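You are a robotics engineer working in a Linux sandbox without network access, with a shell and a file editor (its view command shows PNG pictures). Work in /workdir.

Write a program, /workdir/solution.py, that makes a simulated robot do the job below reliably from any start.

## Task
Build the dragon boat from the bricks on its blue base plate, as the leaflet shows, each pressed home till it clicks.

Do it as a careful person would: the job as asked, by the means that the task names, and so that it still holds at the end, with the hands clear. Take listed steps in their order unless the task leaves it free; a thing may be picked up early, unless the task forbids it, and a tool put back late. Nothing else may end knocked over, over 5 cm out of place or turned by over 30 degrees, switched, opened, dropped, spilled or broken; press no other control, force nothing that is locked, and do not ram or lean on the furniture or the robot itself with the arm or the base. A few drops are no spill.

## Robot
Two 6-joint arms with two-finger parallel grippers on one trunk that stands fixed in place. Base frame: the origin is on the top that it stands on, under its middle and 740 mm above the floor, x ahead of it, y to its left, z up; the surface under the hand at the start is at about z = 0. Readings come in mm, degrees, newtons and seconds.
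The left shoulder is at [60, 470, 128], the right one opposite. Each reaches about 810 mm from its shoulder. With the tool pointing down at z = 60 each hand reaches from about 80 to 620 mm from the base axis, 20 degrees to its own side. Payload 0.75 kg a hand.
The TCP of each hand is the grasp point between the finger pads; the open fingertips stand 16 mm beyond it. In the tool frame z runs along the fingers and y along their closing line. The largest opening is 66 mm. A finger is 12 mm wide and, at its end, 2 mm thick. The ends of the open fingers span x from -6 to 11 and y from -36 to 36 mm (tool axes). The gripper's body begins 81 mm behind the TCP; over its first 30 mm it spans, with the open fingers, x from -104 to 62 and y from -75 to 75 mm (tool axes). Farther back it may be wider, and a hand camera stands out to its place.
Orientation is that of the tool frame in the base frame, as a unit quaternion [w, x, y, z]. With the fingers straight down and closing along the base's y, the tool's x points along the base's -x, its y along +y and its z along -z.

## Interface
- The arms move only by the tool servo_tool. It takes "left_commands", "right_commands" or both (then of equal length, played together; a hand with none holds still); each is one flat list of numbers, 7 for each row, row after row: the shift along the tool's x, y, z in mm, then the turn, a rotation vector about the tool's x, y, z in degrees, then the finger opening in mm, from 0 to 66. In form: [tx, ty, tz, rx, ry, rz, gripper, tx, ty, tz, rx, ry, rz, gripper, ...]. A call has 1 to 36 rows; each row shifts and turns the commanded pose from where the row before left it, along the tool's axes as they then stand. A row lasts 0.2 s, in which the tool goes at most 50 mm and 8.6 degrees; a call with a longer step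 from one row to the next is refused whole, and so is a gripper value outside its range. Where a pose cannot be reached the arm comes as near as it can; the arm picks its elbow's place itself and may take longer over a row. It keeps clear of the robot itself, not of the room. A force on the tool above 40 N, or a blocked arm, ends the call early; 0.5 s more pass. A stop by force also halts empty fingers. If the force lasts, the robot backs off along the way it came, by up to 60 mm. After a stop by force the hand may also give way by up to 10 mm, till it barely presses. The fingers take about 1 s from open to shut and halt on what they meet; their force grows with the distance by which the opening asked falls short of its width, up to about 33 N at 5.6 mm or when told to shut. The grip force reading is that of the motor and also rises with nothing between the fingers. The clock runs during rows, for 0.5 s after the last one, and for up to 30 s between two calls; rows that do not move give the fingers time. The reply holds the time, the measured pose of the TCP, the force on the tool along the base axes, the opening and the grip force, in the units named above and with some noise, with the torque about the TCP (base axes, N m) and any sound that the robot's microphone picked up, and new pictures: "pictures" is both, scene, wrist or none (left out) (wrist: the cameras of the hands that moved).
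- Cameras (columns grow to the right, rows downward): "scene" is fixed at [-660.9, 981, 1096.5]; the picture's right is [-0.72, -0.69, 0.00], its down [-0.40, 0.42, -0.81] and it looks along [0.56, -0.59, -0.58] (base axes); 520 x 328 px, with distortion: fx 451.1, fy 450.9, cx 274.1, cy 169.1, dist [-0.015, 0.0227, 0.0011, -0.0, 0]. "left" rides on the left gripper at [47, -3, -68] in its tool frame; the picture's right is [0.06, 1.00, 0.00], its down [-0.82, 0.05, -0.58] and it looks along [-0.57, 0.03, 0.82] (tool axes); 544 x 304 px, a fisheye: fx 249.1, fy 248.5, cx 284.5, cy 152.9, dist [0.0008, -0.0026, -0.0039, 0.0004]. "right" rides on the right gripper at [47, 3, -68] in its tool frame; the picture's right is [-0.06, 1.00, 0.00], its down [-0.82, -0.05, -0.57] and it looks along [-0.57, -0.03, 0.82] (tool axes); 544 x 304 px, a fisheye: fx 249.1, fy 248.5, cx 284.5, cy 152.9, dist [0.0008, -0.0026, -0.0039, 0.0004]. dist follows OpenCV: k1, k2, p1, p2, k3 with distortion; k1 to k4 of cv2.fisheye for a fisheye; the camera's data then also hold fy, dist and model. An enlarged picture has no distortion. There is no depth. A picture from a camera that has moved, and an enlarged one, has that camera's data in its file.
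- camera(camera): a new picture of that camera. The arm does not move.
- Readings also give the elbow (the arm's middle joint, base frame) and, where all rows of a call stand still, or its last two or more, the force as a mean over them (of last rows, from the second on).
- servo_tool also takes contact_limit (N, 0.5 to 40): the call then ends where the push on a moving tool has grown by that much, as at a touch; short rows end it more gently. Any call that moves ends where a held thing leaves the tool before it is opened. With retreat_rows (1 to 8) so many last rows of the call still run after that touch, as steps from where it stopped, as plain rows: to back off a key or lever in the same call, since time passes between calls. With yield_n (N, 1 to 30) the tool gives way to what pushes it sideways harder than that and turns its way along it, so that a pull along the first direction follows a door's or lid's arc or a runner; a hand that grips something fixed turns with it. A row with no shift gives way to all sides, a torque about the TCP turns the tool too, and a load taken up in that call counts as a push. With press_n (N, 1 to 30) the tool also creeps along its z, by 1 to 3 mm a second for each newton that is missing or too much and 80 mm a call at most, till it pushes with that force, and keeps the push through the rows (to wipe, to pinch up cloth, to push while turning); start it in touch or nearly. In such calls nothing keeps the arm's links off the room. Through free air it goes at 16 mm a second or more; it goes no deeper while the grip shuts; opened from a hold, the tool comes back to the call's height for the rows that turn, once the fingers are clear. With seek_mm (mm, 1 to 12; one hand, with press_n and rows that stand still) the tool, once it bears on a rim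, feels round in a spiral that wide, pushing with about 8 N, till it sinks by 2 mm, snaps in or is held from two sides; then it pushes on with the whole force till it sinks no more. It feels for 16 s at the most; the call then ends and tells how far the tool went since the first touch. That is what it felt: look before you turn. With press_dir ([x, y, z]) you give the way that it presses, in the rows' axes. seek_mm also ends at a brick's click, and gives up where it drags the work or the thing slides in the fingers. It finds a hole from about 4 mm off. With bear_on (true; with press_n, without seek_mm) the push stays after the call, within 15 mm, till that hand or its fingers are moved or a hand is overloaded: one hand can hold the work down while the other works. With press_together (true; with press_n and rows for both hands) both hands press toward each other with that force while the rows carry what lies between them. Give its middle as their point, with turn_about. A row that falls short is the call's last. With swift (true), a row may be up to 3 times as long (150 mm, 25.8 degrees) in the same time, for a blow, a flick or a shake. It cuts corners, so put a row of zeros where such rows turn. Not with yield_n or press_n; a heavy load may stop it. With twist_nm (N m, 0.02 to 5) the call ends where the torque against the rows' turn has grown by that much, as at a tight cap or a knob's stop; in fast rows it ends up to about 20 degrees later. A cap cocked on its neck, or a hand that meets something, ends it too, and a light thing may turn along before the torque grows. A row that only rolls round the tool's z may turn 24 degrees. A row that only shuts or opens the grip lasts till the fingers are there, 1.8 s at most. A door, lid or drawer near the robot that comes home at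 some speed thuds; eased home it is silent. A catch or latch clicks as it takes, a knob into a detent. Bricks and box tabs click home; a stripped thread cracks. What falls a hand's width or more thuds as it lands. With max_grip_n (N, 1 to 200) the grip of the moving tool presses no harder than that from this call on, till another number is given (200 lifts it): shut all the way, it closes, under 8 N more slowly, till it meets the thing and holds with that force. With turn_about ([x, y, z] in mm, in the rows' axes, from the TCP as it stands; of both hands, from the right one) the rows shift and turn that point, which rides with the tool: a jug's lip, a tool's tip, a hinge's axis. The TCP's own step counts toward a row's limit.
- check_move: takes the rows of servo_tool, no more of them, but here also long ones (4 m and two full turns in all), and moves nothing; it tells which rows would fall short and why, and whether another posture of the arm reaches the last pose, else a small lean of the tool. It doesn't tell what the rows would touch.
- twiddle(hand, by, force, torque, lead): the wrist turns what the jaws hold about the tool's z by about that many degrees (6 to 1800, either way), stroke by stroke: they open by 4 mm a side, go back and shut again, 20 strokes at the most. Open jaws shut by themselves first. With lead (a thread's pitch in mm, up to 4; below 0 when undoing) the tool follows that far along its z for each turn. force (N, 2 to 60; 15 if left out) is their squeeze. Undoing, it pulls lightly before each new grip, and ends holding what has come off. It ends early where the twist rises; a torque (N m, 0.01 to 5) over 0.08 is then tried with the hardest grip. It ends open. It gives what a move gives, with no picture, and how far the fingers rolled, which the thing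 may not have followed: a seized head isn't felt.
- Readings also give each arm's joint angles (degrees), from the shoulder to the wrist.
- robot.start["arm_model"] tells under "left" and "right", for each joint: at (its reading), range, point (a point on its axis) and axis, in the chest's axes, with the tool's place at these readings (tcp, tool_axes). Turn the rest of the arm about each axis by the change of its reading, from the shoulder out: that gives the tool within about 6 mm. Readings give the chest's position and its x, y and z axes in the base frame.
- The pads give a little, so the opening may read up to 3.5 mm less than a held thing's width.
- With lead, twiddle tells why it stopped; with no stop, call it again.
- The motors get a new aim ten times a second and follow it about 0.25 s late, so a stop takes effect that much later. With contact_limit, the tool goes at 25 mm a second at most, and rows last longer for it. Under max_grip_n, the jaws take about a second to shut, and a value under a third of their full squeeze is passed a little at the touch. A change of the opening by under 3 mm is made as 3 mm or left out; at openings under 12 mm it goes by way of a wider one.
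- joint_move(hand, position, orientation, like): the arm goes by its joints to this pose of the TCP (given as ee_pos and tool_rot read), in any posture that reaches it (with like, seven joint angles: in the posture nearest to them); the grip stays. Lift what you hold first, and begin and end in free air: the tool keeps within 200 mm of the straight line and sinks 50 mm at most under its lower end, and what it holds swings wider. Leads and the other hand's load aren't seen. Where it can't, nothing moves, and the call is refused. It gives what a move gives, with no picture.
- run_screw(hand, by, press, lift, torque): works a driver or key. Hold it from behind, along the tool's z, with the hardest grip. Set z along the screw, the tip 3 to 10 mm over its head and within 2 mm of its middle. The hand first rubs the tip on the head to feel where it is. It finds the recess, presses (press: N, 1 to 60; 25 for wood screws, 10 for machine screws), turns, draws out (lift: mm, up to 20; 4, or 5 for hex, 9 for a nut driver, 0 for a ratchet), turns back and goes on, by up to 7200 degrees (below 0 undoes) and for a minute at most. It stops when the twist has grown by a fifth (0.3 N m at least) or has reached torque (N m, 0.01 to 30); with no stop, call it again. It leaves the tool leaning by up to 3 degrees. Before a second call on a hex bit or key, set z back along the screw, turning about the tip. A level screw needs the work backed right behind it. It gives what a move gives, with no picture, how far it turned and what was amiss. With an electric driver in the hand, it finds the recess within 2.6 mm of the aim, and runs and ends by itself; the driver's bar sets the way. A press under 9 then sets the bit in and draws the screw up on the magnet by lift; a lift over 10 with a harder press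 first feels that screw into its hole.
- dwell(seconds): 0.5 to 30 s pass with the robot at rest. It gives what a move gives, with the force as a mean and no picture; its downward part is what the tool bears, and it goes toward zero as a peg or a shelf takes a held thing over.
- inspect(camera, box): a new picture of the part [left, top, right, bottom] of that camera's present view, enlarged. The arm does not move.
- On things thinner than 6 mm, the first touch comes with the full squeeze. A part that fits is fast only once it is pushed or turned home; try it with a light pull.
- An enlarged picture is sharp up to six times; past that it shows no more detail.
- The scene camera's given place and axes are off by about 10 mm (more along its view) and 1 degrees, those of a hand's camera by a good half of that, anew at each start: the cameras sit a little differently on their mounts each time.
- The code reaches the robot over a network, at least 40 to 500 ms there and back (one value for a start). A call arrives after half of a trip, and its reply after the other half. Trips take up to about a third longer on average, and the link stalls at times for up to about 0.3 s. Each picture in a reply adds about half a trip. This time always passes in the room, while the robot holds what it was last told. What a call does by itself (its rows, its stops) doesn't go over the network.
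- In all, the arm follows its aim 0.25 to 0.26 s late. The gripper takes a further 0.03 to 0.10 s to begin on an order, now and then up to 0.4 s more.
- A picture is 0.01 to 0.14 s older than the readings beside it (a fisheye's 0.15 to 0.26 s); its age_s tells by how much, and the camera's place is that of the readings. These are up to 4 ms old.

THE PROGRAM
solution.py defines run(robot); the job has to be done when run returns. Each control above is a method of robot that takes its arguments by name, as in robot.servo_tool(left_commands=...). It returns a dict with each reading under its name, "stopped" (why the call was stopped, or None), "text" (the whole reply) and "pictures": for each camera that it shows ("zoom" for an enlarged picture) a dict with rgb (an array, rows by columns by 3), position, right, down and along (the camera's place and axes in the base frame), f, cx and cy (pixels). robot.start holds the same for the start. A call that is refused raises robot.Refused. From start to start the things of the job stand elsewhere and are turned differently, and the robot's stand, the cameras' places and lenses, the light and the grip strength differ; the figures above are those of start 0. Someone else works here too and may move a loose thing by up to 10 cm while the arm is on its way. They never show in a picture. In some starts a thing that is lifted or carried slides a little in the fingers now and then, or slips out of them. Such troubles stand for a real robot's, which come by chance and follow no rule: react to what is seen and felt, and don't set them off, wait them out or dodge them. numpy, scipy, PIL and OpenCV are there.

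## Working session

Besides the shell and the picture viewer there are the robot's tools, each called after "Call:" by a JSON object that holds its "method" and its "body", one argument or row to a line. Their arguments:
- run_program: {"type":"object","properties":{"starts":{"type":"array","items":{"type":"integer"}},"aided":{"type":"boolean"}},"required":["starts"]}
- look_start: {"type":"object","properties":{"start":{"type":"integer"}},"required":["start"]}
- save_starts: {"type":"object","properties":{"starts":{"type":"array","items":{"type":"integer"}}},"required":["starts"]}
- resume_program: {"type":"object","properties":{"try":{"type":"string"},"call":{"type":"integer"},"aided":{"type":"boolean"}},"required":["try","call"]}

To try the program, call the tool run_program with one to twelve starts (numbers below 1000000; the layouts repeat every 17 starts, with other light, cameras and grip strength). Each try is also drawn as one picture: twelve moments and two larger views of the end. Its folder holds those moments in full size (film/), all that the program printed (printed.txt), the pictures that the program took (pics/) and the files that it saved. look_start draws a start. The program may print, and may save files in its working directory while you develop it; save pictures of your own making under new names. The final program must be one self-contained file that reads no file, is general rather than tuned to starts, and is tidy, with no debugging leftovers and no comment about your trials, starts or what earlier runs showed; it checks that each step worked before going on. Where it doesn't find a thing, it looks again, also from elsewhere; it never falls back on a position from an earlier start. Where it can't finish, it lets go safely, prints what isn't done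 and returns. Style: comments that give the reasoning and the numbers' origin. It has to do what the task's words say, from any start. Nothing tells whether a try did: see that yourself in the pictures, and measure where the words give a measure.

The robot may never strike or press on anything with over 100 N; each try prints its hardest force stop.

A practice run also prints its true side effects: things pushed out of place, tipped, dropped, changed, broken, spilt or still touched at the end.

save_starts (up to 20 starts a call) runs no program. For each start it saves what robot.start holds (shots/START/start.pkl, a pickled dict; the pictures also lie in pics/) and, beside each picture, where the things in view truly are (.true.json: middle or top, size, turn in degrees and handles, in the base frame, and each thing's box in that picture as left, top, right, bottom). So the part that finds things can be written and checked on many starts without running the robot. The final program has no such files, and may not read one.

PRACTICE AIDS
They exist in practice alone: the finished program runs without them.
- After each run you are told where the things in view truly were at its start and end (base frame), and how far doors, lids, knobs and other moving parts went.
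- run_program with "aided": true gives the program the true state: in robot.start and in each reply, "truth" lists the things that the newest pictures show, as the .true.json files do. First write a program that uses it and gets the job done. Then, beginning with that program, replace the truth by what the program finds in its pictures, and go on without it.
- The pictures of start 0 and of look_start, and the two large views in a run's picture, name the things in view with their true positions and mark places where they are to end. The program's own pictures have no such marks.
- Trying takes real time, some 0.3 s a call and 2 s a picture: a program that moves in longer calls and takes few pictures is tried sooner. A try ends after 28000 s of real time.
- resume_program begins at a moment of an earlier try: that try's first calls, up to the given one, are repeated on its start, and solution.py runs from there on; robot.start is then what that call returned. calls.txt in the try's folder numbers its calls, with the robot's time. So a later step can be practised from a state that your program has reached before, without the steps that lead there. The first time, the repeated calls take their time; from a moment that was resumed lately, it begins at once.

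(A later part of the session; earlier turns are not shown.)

```bash
cd /workdir && sed -n 1,420p solution.py
```

```text
"""Builds the dragon boat on its blue base plate, brick by brick in the leaflet's order.

The arms' readings are off by millimetres and degrees, and a brick only goes on within half a
millimetre of its place. So all is done by eye and by feel:

1. The hand cameras look at the plate from many sides, which tells the arms' errors.
2. They survey the mat. Parts are found by their studs and placed by fitting their edges.
3. A plate that hangs over the mat's edge would tip under a press, so it is first moved onto the mat.
4. Each brick is taken, and put down and taken again if that arm or grip cannot press it. It is lined
   up in a picture that shows both it and the boat, slid on the studs till it drops, and pushed till
   it clicks. Another picture then has to show it level at its place.

Whatever goes otherwise raises a Mishap: the hands draw clear, look again and go on from what they see.
"""
import copy
import itertools

import cv2
import numpy as np
from scipy.ndimage import binary_fill_holes
from scipy.optimize import least_squares
from scipy.spatial.transform import Rotation


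# ---------------------------------------------------------------- rigid poses
# A pose is a 4x4 matrix; lengths are mm, and angles degrees unless said otherwise.

def pose(rotation=np.eye(3), position=(0, 0, 0)):
    T = np.eye(4)
    T[:3, :3], T[:3, 3] = rotation, position
    return T


def shift(x=0.0, y=0.0, z=0.0):
    return pose(position=(x, y, z))


def turn(x=0.0, y=0.0, z=0.0):
    return pose(Rotation.from_rotvec([x, y, z], degrees=True).as_matrix())


def nudge(v):
    """The pose of a six-vector: shift, then rotation vector."""
    return shift(*v[:3]) @ turn(*v[3:])


def six(T):
    """The six-vector of a pose."""
    return np.r_[T[:3, 3], Rotation.from_matrix(T[:3, :3]).as_rotvec(degrees=True)]


def inverse(T):
    return pose(T[:3, :3].T, -T[:3, :3].T @ T[:3, 3])


def apply(T, points):
    return np.asarray(points, float) @ T[:3, :3].T + T[:3, 3]


def unit(v):
    return v / (np.linalg.norm(v, axis=-1, keepdims=True) + 1e-12)


def norm(v):
    return np.linalg.norm(v, axis=-1)


def wrap(angle):
    return (angle + 180) % 360 - 180


def heading(T):
    return np.degrees(np.arctan2(T[1, 0], T[0, 0]))


def lean(T):
    """Angle between a pose's z and the vertical."""
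    return np.degrees(np.arccos(np.clip(T[2, 2], -1, 1)))


def flat(x, y, z, yaw):
    return shift(x, y, z) @ turn(z=yaw)


def off_by(T, goal):
    """How far a pose is from its goal. A degree counts as a millimetre, as it moves the end of a long
    brick nearly that much; height matters less."""
    return norm(six(inverse(goal) @ T) * [1, 1, 0.6, 1, 1, 1])


# ---------------------------------------------------------------- bricks
# Sizes as measured in enlarged hand-camera pictures.
PITCH, BRICK_H, PLATE_H = 16.0, 19.25, 6.45
STUD_H, STUD_R, HOLE_R = 4.3, 4.62, 2.93
WALL, TUBE_RADII = 2.9, (4.7, 6.55)     # of the hollow underside
SEAM = 0.25         # each wall stands this much inside the stud grid
SLOPE_LIP = 6.5     # height of a sloped brick's low end
UP, SIDEWAYS = np.array([0.0, 0, 1]), ((1, 0, 0), (-1, 0, 0), (0, 1, 0), (0, -1, 0))
RING = np.array([turn(z=angle)[:3, 0] for angle in np.arange(14) * 360 / 14])     # points round a unit circle


class Shape:
    """Convex solids and studs, with points along all the edges that a picture may show.

    Each edge point has a direction and the normals of its two faces. Points on the rim of
    a stud, a tube or the hollow underside also have `bright`, the way to the rim's lit top,
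    which is lighter than what lies deeper; on other edges it is zero.
    """
    FIELDS = ('points', 'along', 'face_a', 'face_b', 'bright')

    def __init__(self):
        self.solids, self.studs, self.corners = [], np.zeros((0, 3)), np.zeros((0, 3))
        for field in self.FIELDS:
            setattr(self, field, np.zeros((0, 3)))

    def add_points(self, *columns):
        for field, column in zip(self.FIELDS, columns):
            setattr(self, field, np.vstack([getattr(self, field), np.broadcast_to(column, columns[0].shape)]))

    def add_edge(self, a, b, face_a, face_b, bright=(0, 0, 0)):
        count = max(1, int(norm(b - a) / 2.5))
        share = (np.arange(count)[:, None] + 0.5) / count
        self.add_points(a + share * (b - a), unit(b - a), face_a, face_b, bright)

    def add_prism(self, outline, sweep):
        """The solid that a convex outline sweeps out."""
        outline, sweep = np.array(outline, float), np.array(sweep, float)
        axis, ahead = unit(sweep), np.roll(outline, -1, axis=0)
        walls = unit(np.cross(ahead - outline, axis))
        walls *= np.sign((outline[0] - outline.mean(0)) @ walls[0])
        for a, b, wall, before in zip(outline, ahead, walls, np.roll(walls, 1, axis=0)):
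            self.add_edge(a, b, wall, -axis)
            self.add_edge(a + sweep, b + sweep, wall, axis)
            self.add_edge(a, a + sweep, wall, before)
        normals = np.vstack([walls, -axis, axis])
        anchors = np.vstack([outline, outline[0], outline[0] + sweep])
        self.solids.append((normals, (normals * anchors).sum(1)))
        self.corners = np.vstack([self.corners, outline, outline + sweep])

    def add_rim(self, middle, radii, facing):
        for radius, bright in zip(radii, (RING, -RING)):
            self.add_points(middle + radius * RING, np.cross(UP, RING), facing, facing, bright)

    def add_stud(self, top, may_topple):
        self.add_rim(top, (HOLE_R, STUD_R), UP)
        if may_topple:
            # Seen from the side or from behind, the rounded rim is an outline; these normals face only such views.
            rim = top + (STUD_R - 0.4) * RING - 0.2 * UP
            self.add_points(rim, np.cross(UP, RING), unit(RING - 1.5 * UP), -UP, 0 * UP)
        self.studs = np.vstack([self.studs, top])

    def add_hollow(self, outline, tubes):
        """What shows from below: the walls' inner edge, given anticlockwise, and the tubes."""
        for a, b in zip(outline, np.roll(outline, -1, axis=0)):
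            self.add_edge(a, b, -UP, -UP, unit(np.cross(b - a, UP)))
        for x in tubes:
            self.add_rim([x, 0, 0], TUBE_RADII, -UP)

    def add(self, other, T):
        R = T[:3, :3]
        self.add_points(apply(T, other.points), *(getattr(other, f) @ R.T for f in self.FIELDS[1:]))
        self.solids += [(n @ R.T, d + n @ R.T @ T[:3, 3]) for n, d in other.solids]
        self.studs = np.vstack([self.studs, apply(T, other.studs)])
        self.corners = np.vstack([self.corners, apply(T, other.corners)])
        return self

    @property
    def extremes(self):
        """Points whose hull takes in the whole shape, with its studs."""
        return np.vstack([self.corners, *(self.studs + STUD_R * np.array(way) for way in SIDEWAYS)])

    @property
    def outline(self):
        """The edge points, less those on rims."""
        return self.points[~self.bright.any(1)]

    def holds(self, point):
        """Whether the point lies in one of the solids."""
        return any(np.all(normals @ point < offsets + 2 * SEAM) for normals, offsets in self.solids)

    def hides(self, points, eye):
        """Which of the points (in this shape's frame) it hides from the eye."""
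        hidden = np.zeros(len(points), bool)
        rays = eye - points
        for normals, offsets in self.solids:
            # Shrunk by 0.15 mm, so that a solid does not hide its own edges.
            room, rate = offsets - 0.15 - points @ normals.T, rays @ normals.T
            cross = room / np.where(np.abs(rate) < 1e-9, 1e-9, rate)
            enter = np.where(rate < 0, cross, 0).max(1)
            leave = np.where(rate >= 0, cross, 1).min(1)
            hidden |= np.maximum(enter, 0) < np.minimum(leave, 1)
        if len(self.studs):
            rays = unit(rays)
            to_stud = self.studs - [0, 0, STUD_H / 2] - points[:, None]
            depth = np.einsum('psk,pk->ps', to_stud, rays)
            near = (to_stud ** 2).sum(2) - depth ** 2 < (STUD_R + 0.6) ** 2
            hidden |= (near & (depth > 0) & (to_stud[..., 2] > -STUD_H / 2 + 0.5)).any(1)
        return hidden


class Kind(Shape):
    """One sort of part. Its origin is the middle of its underside; x runs along its columns.

    A sloped brick has its studs in the first column and falls off toward +x.
    """

    def __init__(self, name, colour, columns, rows=2, height=BRICK_H, form='box'):
        super().__init__()
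        self.name, self.colour, self.columns, self.form, self.height = name, colour, columns, form, height
        self.half = np.array([columns, rows]) * PITCH / 2 - SEAM
        x, y = self.half
        if form == 'round':
            angle = np.linspace(0, 2 * np.pi, 24, endpoint=False)
            foot = np.c_[np.cos(angle), np.sin(angle), 0 * angle] * x / np.cos(angle[1] / 2)
            self.add_prism(foot, (0, 0, height))
        else:
            foot = np.array([(x, y, 0), (-x, y, 0), (-x, -y, 0), (x, -y, 0)])
            top = [(x, SLOPE_LIP), (PITCH - SEAM - x, height)] if form == 'slope' else [(x, height)]
            self.add_prism([(a, -y, z) for a, z in [(-x, 0), (x, 0), *top, (-x, height)]], (0, 2 * y, 0))
        for i, j in itertools.product(range(1 if form == 'slope' else columns), range(rows)):
            top = np.array([(i - (columns - 1) / 2) * PITCH, (j - (rows - 1) / 2) * PITCH, height + STUD_H])
            self.add_stud(top, may_topple=rows == 2)
        if rows == 2:
            self.add_hollow(foot * [1 - WALL / x, 1 - WALL / y, 1], (np.arange(1, columns) - columns / 2) * PITCH)
        # The turns about z that leave it looking the same.
        self.turns = (0,) if form == 'slope' else (0, 90, 180, 270) if columns == rows else (0, 180)


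class Part:
    """A part with its pose: in the base frame while it lies loose, in the tool frame while it is held.
    `doubts` counts the pictures in a row that did not show it so in the hand."""

    def __init__(self, kind, T):
        self.kind, self.T, self.doubts = kind, T, 0

    @property
    def middle(self):
        return apply(self.T, [0, 0, self.kind.height / 2])

    def clashes(self, other):
        """Whether the two take up the same room, and so are one brick. The slimmest is 16 mm wide."""
        return norm(self.middle - other.middle) < 14 or any(
            a.kind.holds(apply(inverse(a.T), b.middle)) for a, b in ((self, other), (other, self)))


BASE = Kind('blue base plate', 'blue', 14, 6, PLATE_H)
RED4, RED3, RED2 = (Kind(f'red 2x{n} brick', 'red', n) for n in (4, 3, 2))
YELLOW = Kind('yellow 2x4 brick', 'yellow', 4)
BROWN = Kind('brown 2x6 plate', 'brown', 6, height=PLATE_H)
GREEN = Kind('green 2x2 brick', 'green', 2)
WHITE = Kind('white 2x2 brick', 'white', 2)
ROUND = Kind('beige round brick', 'beige', 2, form='round')
SLOPE2, SLOPE3 = (Kind(f'green 2x{n} slope', 'green', n, form='slope') for n in (2, 3))
ORANGE = Kind('orange 1x2 brick', 'orange', 1)
KINDS = (RED4, RED3, RED2, YELLOW, BROWN, GREEN, WHITE, ROUND, SLOPE2, SLOPE3, ORANGE)

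# The leaflet's steps 2 to 9: each brick with the first of the plate's 14 columns that it covers.
# All stand on the two middle rows, but the brown oars lie crosswise. The head is at +x.
LEAFLET = ((RED4, 2), (RED2, 6), (RED4, 8),
           (YELLOW, 1), (YELLOW, 5), (YELLOW, 9),
           (BROWN, 4), (BROWN, 7),
           (GREEN, 1), (WHITE, 4), (WHITE, 7), (GREEN, 11),
           (SLOPE2, 1), (ROUND, 4), (ROUND, 7), (GREEN, 11),
           (ORANGE, 1), (RED3, 11),
           (SLOPE3, 11),
           (ORANGE, 11))


def leaflet_slots():
    """Each brick with its pose in the plate's frame."""
    tops, slots = np.full(BASE.columns, PLATE_H), []
    for kind, first in LEAFLET:
        width, yaw = (2, 90) if kind is BROWN else (kind.columns, 0)
        level = tops[first:first + width].max()
        tops[first:first + width] = level + kind.height
        slots.append((kind, flat((first + (width - BASE.columns) / 2) * PITCH, 0, level, yaw)))
    return slots


# ---------------------------------------------------------------- pictures

def camera_pose(shot):
    u, _, vt = np.linalg.svd(np.stack([shot['right'], shot['down'], shot['along']], 1))
    return pose(u @ vt, shot['position'])


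class Picture:
    """An enlarged (pinhole) picture. `eye` is the camera's pose in the base frame, and `colours` are
    the pixels with the cast of the camera and the light taken out by `gains`."""

    def __init__(self, shot, gains):
        self.rgb, self.colours, self.f = shot['rgb'], shot['rgb'] * np.float32(gains), shot['f']
        self.centre = np.array([shot['cx'], shot['cy']])
        self.eye = camera_pose(shot)
        # Channel 3 is the brightness. Edges are weighed against these levels, so that they are as
        # strong in the hand's shadow as in full light; the added floor keeps dark grain down.
        rgb = cv2.GaussianBlur(self.rgb.astype(np.float32), (0, 0), 0.6)
        self.levels = np.dstack([rgb + 40, rgb.sum(2) + 60])
        self.free = np.zeros(self.rgb.shape[:2], np.uint8)
        self.free[3:-3, 3:-3] = 1

    def project(self, points):
        """Pixels of points given in the camera's frame."""
        return points[..., :2] / np.maximum(points[..., 2:], 1e-3) * self.f + self.centre

    def pixels(self, points):
        """Pixels of points given in the base frame."""
        return self.project(apply(inverse(self.eye), points))

    def on_level(self, pixels, height):
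        """Where the pixels' rays meet a level plane; very flat rays are cut short."""
        rays = unit(np.c_[(np.asarray(pixels) - self.centre) / self.f, np.ones(len(pixels))] @ self.eye[:3, :3].T)
        return self.eye[:3, 3] + rays * (height - self.eye[2, 3]) / np.minimum(rays[:, 2:], -0.5)

    def cover(self, points):
        """Marks what a convex thing (points in the camera's frame) covers as not free."""
        hull = cv2.convexHull(np.clip(self.project(points), -9000, 9000).astype(np.int32))
        self.free = cv2.fillConvexPoly(self.free.copy(), hull, 0)
        cv2.polylines(self.free, [hull], True, 0, 7)

    def shows(self, points):
        return (self.sample(self.free, self.project(points), cv2.INTER_NEAREST) > 0) & (points[..., 2] > 10)

    @staticmethod
    def sample(image, pixels, how=cv2.INTER_LINEAR):
        shape, pixels = pixels.shape[:-1], pixels.reshape(-1, 2).astype(np.float32)
        count, width = len(pixels), 1024     # cv2.remap limits each side of its maps
        pixels = np.vstack([pixels, np.zeros((width - count % width, 2), np.float32)]).reshape(-1, width, 2)
        values = cv2.remap(image, pixels, None, how, borderMode=cv2.BORDER_REPLICATE).reshape(-1, *image.shape[2:])
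        return values[:count].reshape(*shape, *image.shape[2:])


def visible_edges(picture, shape, T):
    """Indices of the edge points that show when the shape is at T in the camera's frame."""
    eye = inverse(T)[:3, 3]
    index = np.flatnonzero(picture.shows(apply(T, shape.points)))
    rays = unit(eye - shape.points[index])
    a, b = shape.face_a[index], shape.face_b[index]
    facing_a, facing_b = (a * rays).sum(1), (b * rays).sum(1)
    rim = shape.bright[index].any(1)
    blunt = ((a * b).sum(1) > 0.95) & (np.minimum(facing_a, facing_b) > 0)
    index = index[np.where(rim, facing_a > 0.3, (np.maximum(facing_a, facing_b) > 0.1) & ~blunt)]
    return index[~shape.hides(shape.points[index], eye)]


def find_edges(picture, shape, T, index, reach):
    """Looks across each edge point, `reach` mm either way, for the edge in the picture.

    Returns the points in the camera's frame, the edges' normals in the picture, how far
    along them the edge was found (pixels) and how strong it is (0 to 1).
    """
    points = apply(T, shape.points[index])
    pixels = picture.project(points)

    def pixel_step(directions):
        return picture.project(points + 0.1 * directions[index] @ T[:3, :3].T) - pixels

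    along = unit(pixel_step(shape.along))
    across = along[:, ::-1] * [1, -1]
    side = np.sign((pixel_step(shape.bright) * across).sum(1)) * shape.bright[index].any(1)
    span = max(1.5, reach * picture.f / np.median(points[:, 2]))
    steps = np.arange(-int(2 * span) - 3, int(2 * span) + 4) / 2
    line = pixels[:, None] + steps[:, None] * across[:, None]
    profile = sum(picture.sample(picture.levels, line + k * along[:, None]) for k in (-1, 0, 1)) / 3
    slope = (profile[:, 4:] - profile[:, :-4]) / 2 / profile.mean(1, keepdims=True)
    steps = steps[2:-2]
    strength = np.where(side[:, None] != 0, slope[..., 3] * side[:, None], norm(slope[..., :3]) / 1.7)
    left, middle, right = strength[:, :-2], strength[:, 1:-1], strength[:, 2:]
    # Of several edges in reach, a strong and near one wins.
    merit = np.where((middle >= left) & (middle > right) & (middle > 0), middle, 0)
    merit = merit / (merit + 0.03) * np.exp(-0.7 * (steps[1:-1] / span) ** 2)
    rows, best = np.arange(len(index)), merit.argmax(1)
    l, m, r = left[rows, best], middle[rows, best], right[rows, best]
    offset = steps[1:-1][best] + np.clip(0.25 * (r - l) / (2 * m - l - r + 1e-9), -0.25, 0.25)
    return points, across, offset, np.where(merit[rows, best] > 0, m ** 2 / (m ** 2 + 0.012 ** 2), 0)


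def fit(picture, shape, T, spread, reaches=(2.5, 1.5, 1.0, 0.7, 0.5)):
    """Moves the shape from T (camera's frame) until its edges lie on those of the picture.

    `spread` says how far it may be from T, in mm and degrees along its own axes. Returns the
    pose and its quality: the share of its visible edge points that found an edge. That is
    0.7 to 0.9 for a right pose and under 0.45 for a wrong one. The limits on it lie
    between these, the higher the less else speaks for the pose.
    """
    prior, stiffness = T, np.diag(1 / np.asarray(spread, float) ** 2)
    index = visible_edges(picture, shape, T)
    for number, reach in enumerate(reaches):
        if number == 2:
            index = visible_edges(picture, shape, T)
        if len(index) < 12:
            return T, 0.0
        points, across, offset, strength = find_edges(picture, shape, T, index, reach)
        # Rows: how far (mm, across the line of sight) each edge moves with the six-vector.
        pull = np.c_[across, -(across * points[:, :2]).sum(1) / points[:, 2]] @ T[:3, :3]
        rows = np.c_[pull, np.radians(np.cross(shape.points[index], pull))]
        gap = offset * points[:, 2] / picture.f
        step, off_prior = np.zeros(6), six(inverse(prior) @ T)
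        for width in (reach, reach / 2, reach / 3, reach / 3):
            # Neighbouring points err together, so each counts as good to 0.3 mm only.
            weight = strength / (1 + ((gap - rows @ step) / width) ** 2) ** 2 / 0.3 ** 2
            step = np.linalg.solve(rows.T @ (rows * weight[:, None]) + stiffness,
                                   rows.T @ (weight * gap) - stiffness @ off_prior)
        T = T @ nudge(step)
    near = np.abs(gap - rows @ step) < np.maximum(0.3, 0.7 * points[:, 2] / picture.f)
    return T, float(np.mean(strength * near))


# ---------------------------------------------------------------- recognising parts
MAT = 9.0       # height of the mat's top over the table


def stud_marks(picture, height):
    """Points of a level plane where the picture shows a stud's rim: light between a darker hole and wall."""
    scale, size = 2.0, len(picture.rgb) - 1     # pixels a mm in the view from straight above
    border = picture.on_level([(u, v) for u in (0, size / 2, size) for v in (0, size / 2, size)], height)[:, :2]
    low, high = border.min(0), border.max(0)
    plane = np.array([[1 / scale, 0, low[0]], [0, 1 / scale, low[1]], [0, 0, height], [0, 0, 1]])
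    lens = np.array([[picture.f, 0, picture.centre[0]], [0, picture.f, picture.centre[1]], [0, 0, 1]])
    above = cv2.warpPerspective(np.log(picture.levels[..., 3]), lens @ inverse(picture.eye)[:3] @ plane,
```

```bash
cd /workdir && cp solution.py dev/final_044.py && md5sum solution.py && tail -50 solution.py
```

```text
0619993bcaf75e967deefd99fdecc4d1  solution.py
            if arm.load and arm.opening < 10:       # no brick is under 15 mm wide
                self.scene.lost, arm.load = arm.held[:3, 3], None
                arm.set_grip(66)
        self.find_boat()

    def build(self):
        """Takes step after step, and recovers after each mishap, till the boat is built or no headway is made."""
        scene, troubled, tries = self.scene, False, 0
        while True:
            # Righting a toppled brick, or clearing a berth for the plate, takes a dozen steps.
            done, tries = len(scene.built), tries + 1
            if tries > 24:
                raise Unfinished('too many tries have come to nothing')
            try:
                if troubled:
                    self.recover()
                troubled = False
                if scene.mat is None:
                    self.calibrate()
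                    self.survey()
                elif scene.todo:
                    self.step()
                else:
                    return self.finish()
            except MISHAPS as mishap:
                print(f'Trying again: {mishap}.')
                troubled = True
            tries *= len(scene.built) == done

    def withdraw(self):
        """Puts down what is held, and takes the hands clear."""
        for arm in self.arms:
            try:
                if arm.load:
                    self.put_down(arm, self.scene.plate)
                self.park(arm)
            except (*MISHAPS, Unfinished) as reason:
                print(f'The {arm.side} hand stays where it is: {reason}.')


def run(robot):
    builder = Builder(robot)
    try:
        builder.build()
        print('The dragon boat is built.')
    except Unfinished as reason:
        print(f'Not finished: {reason}.')
        if builder.scene.todo:
            print('Still to be put on:', ', '.join(kind.name for kind, _ in builder.scene.todo) + '.')
    builder.withdraw()
```

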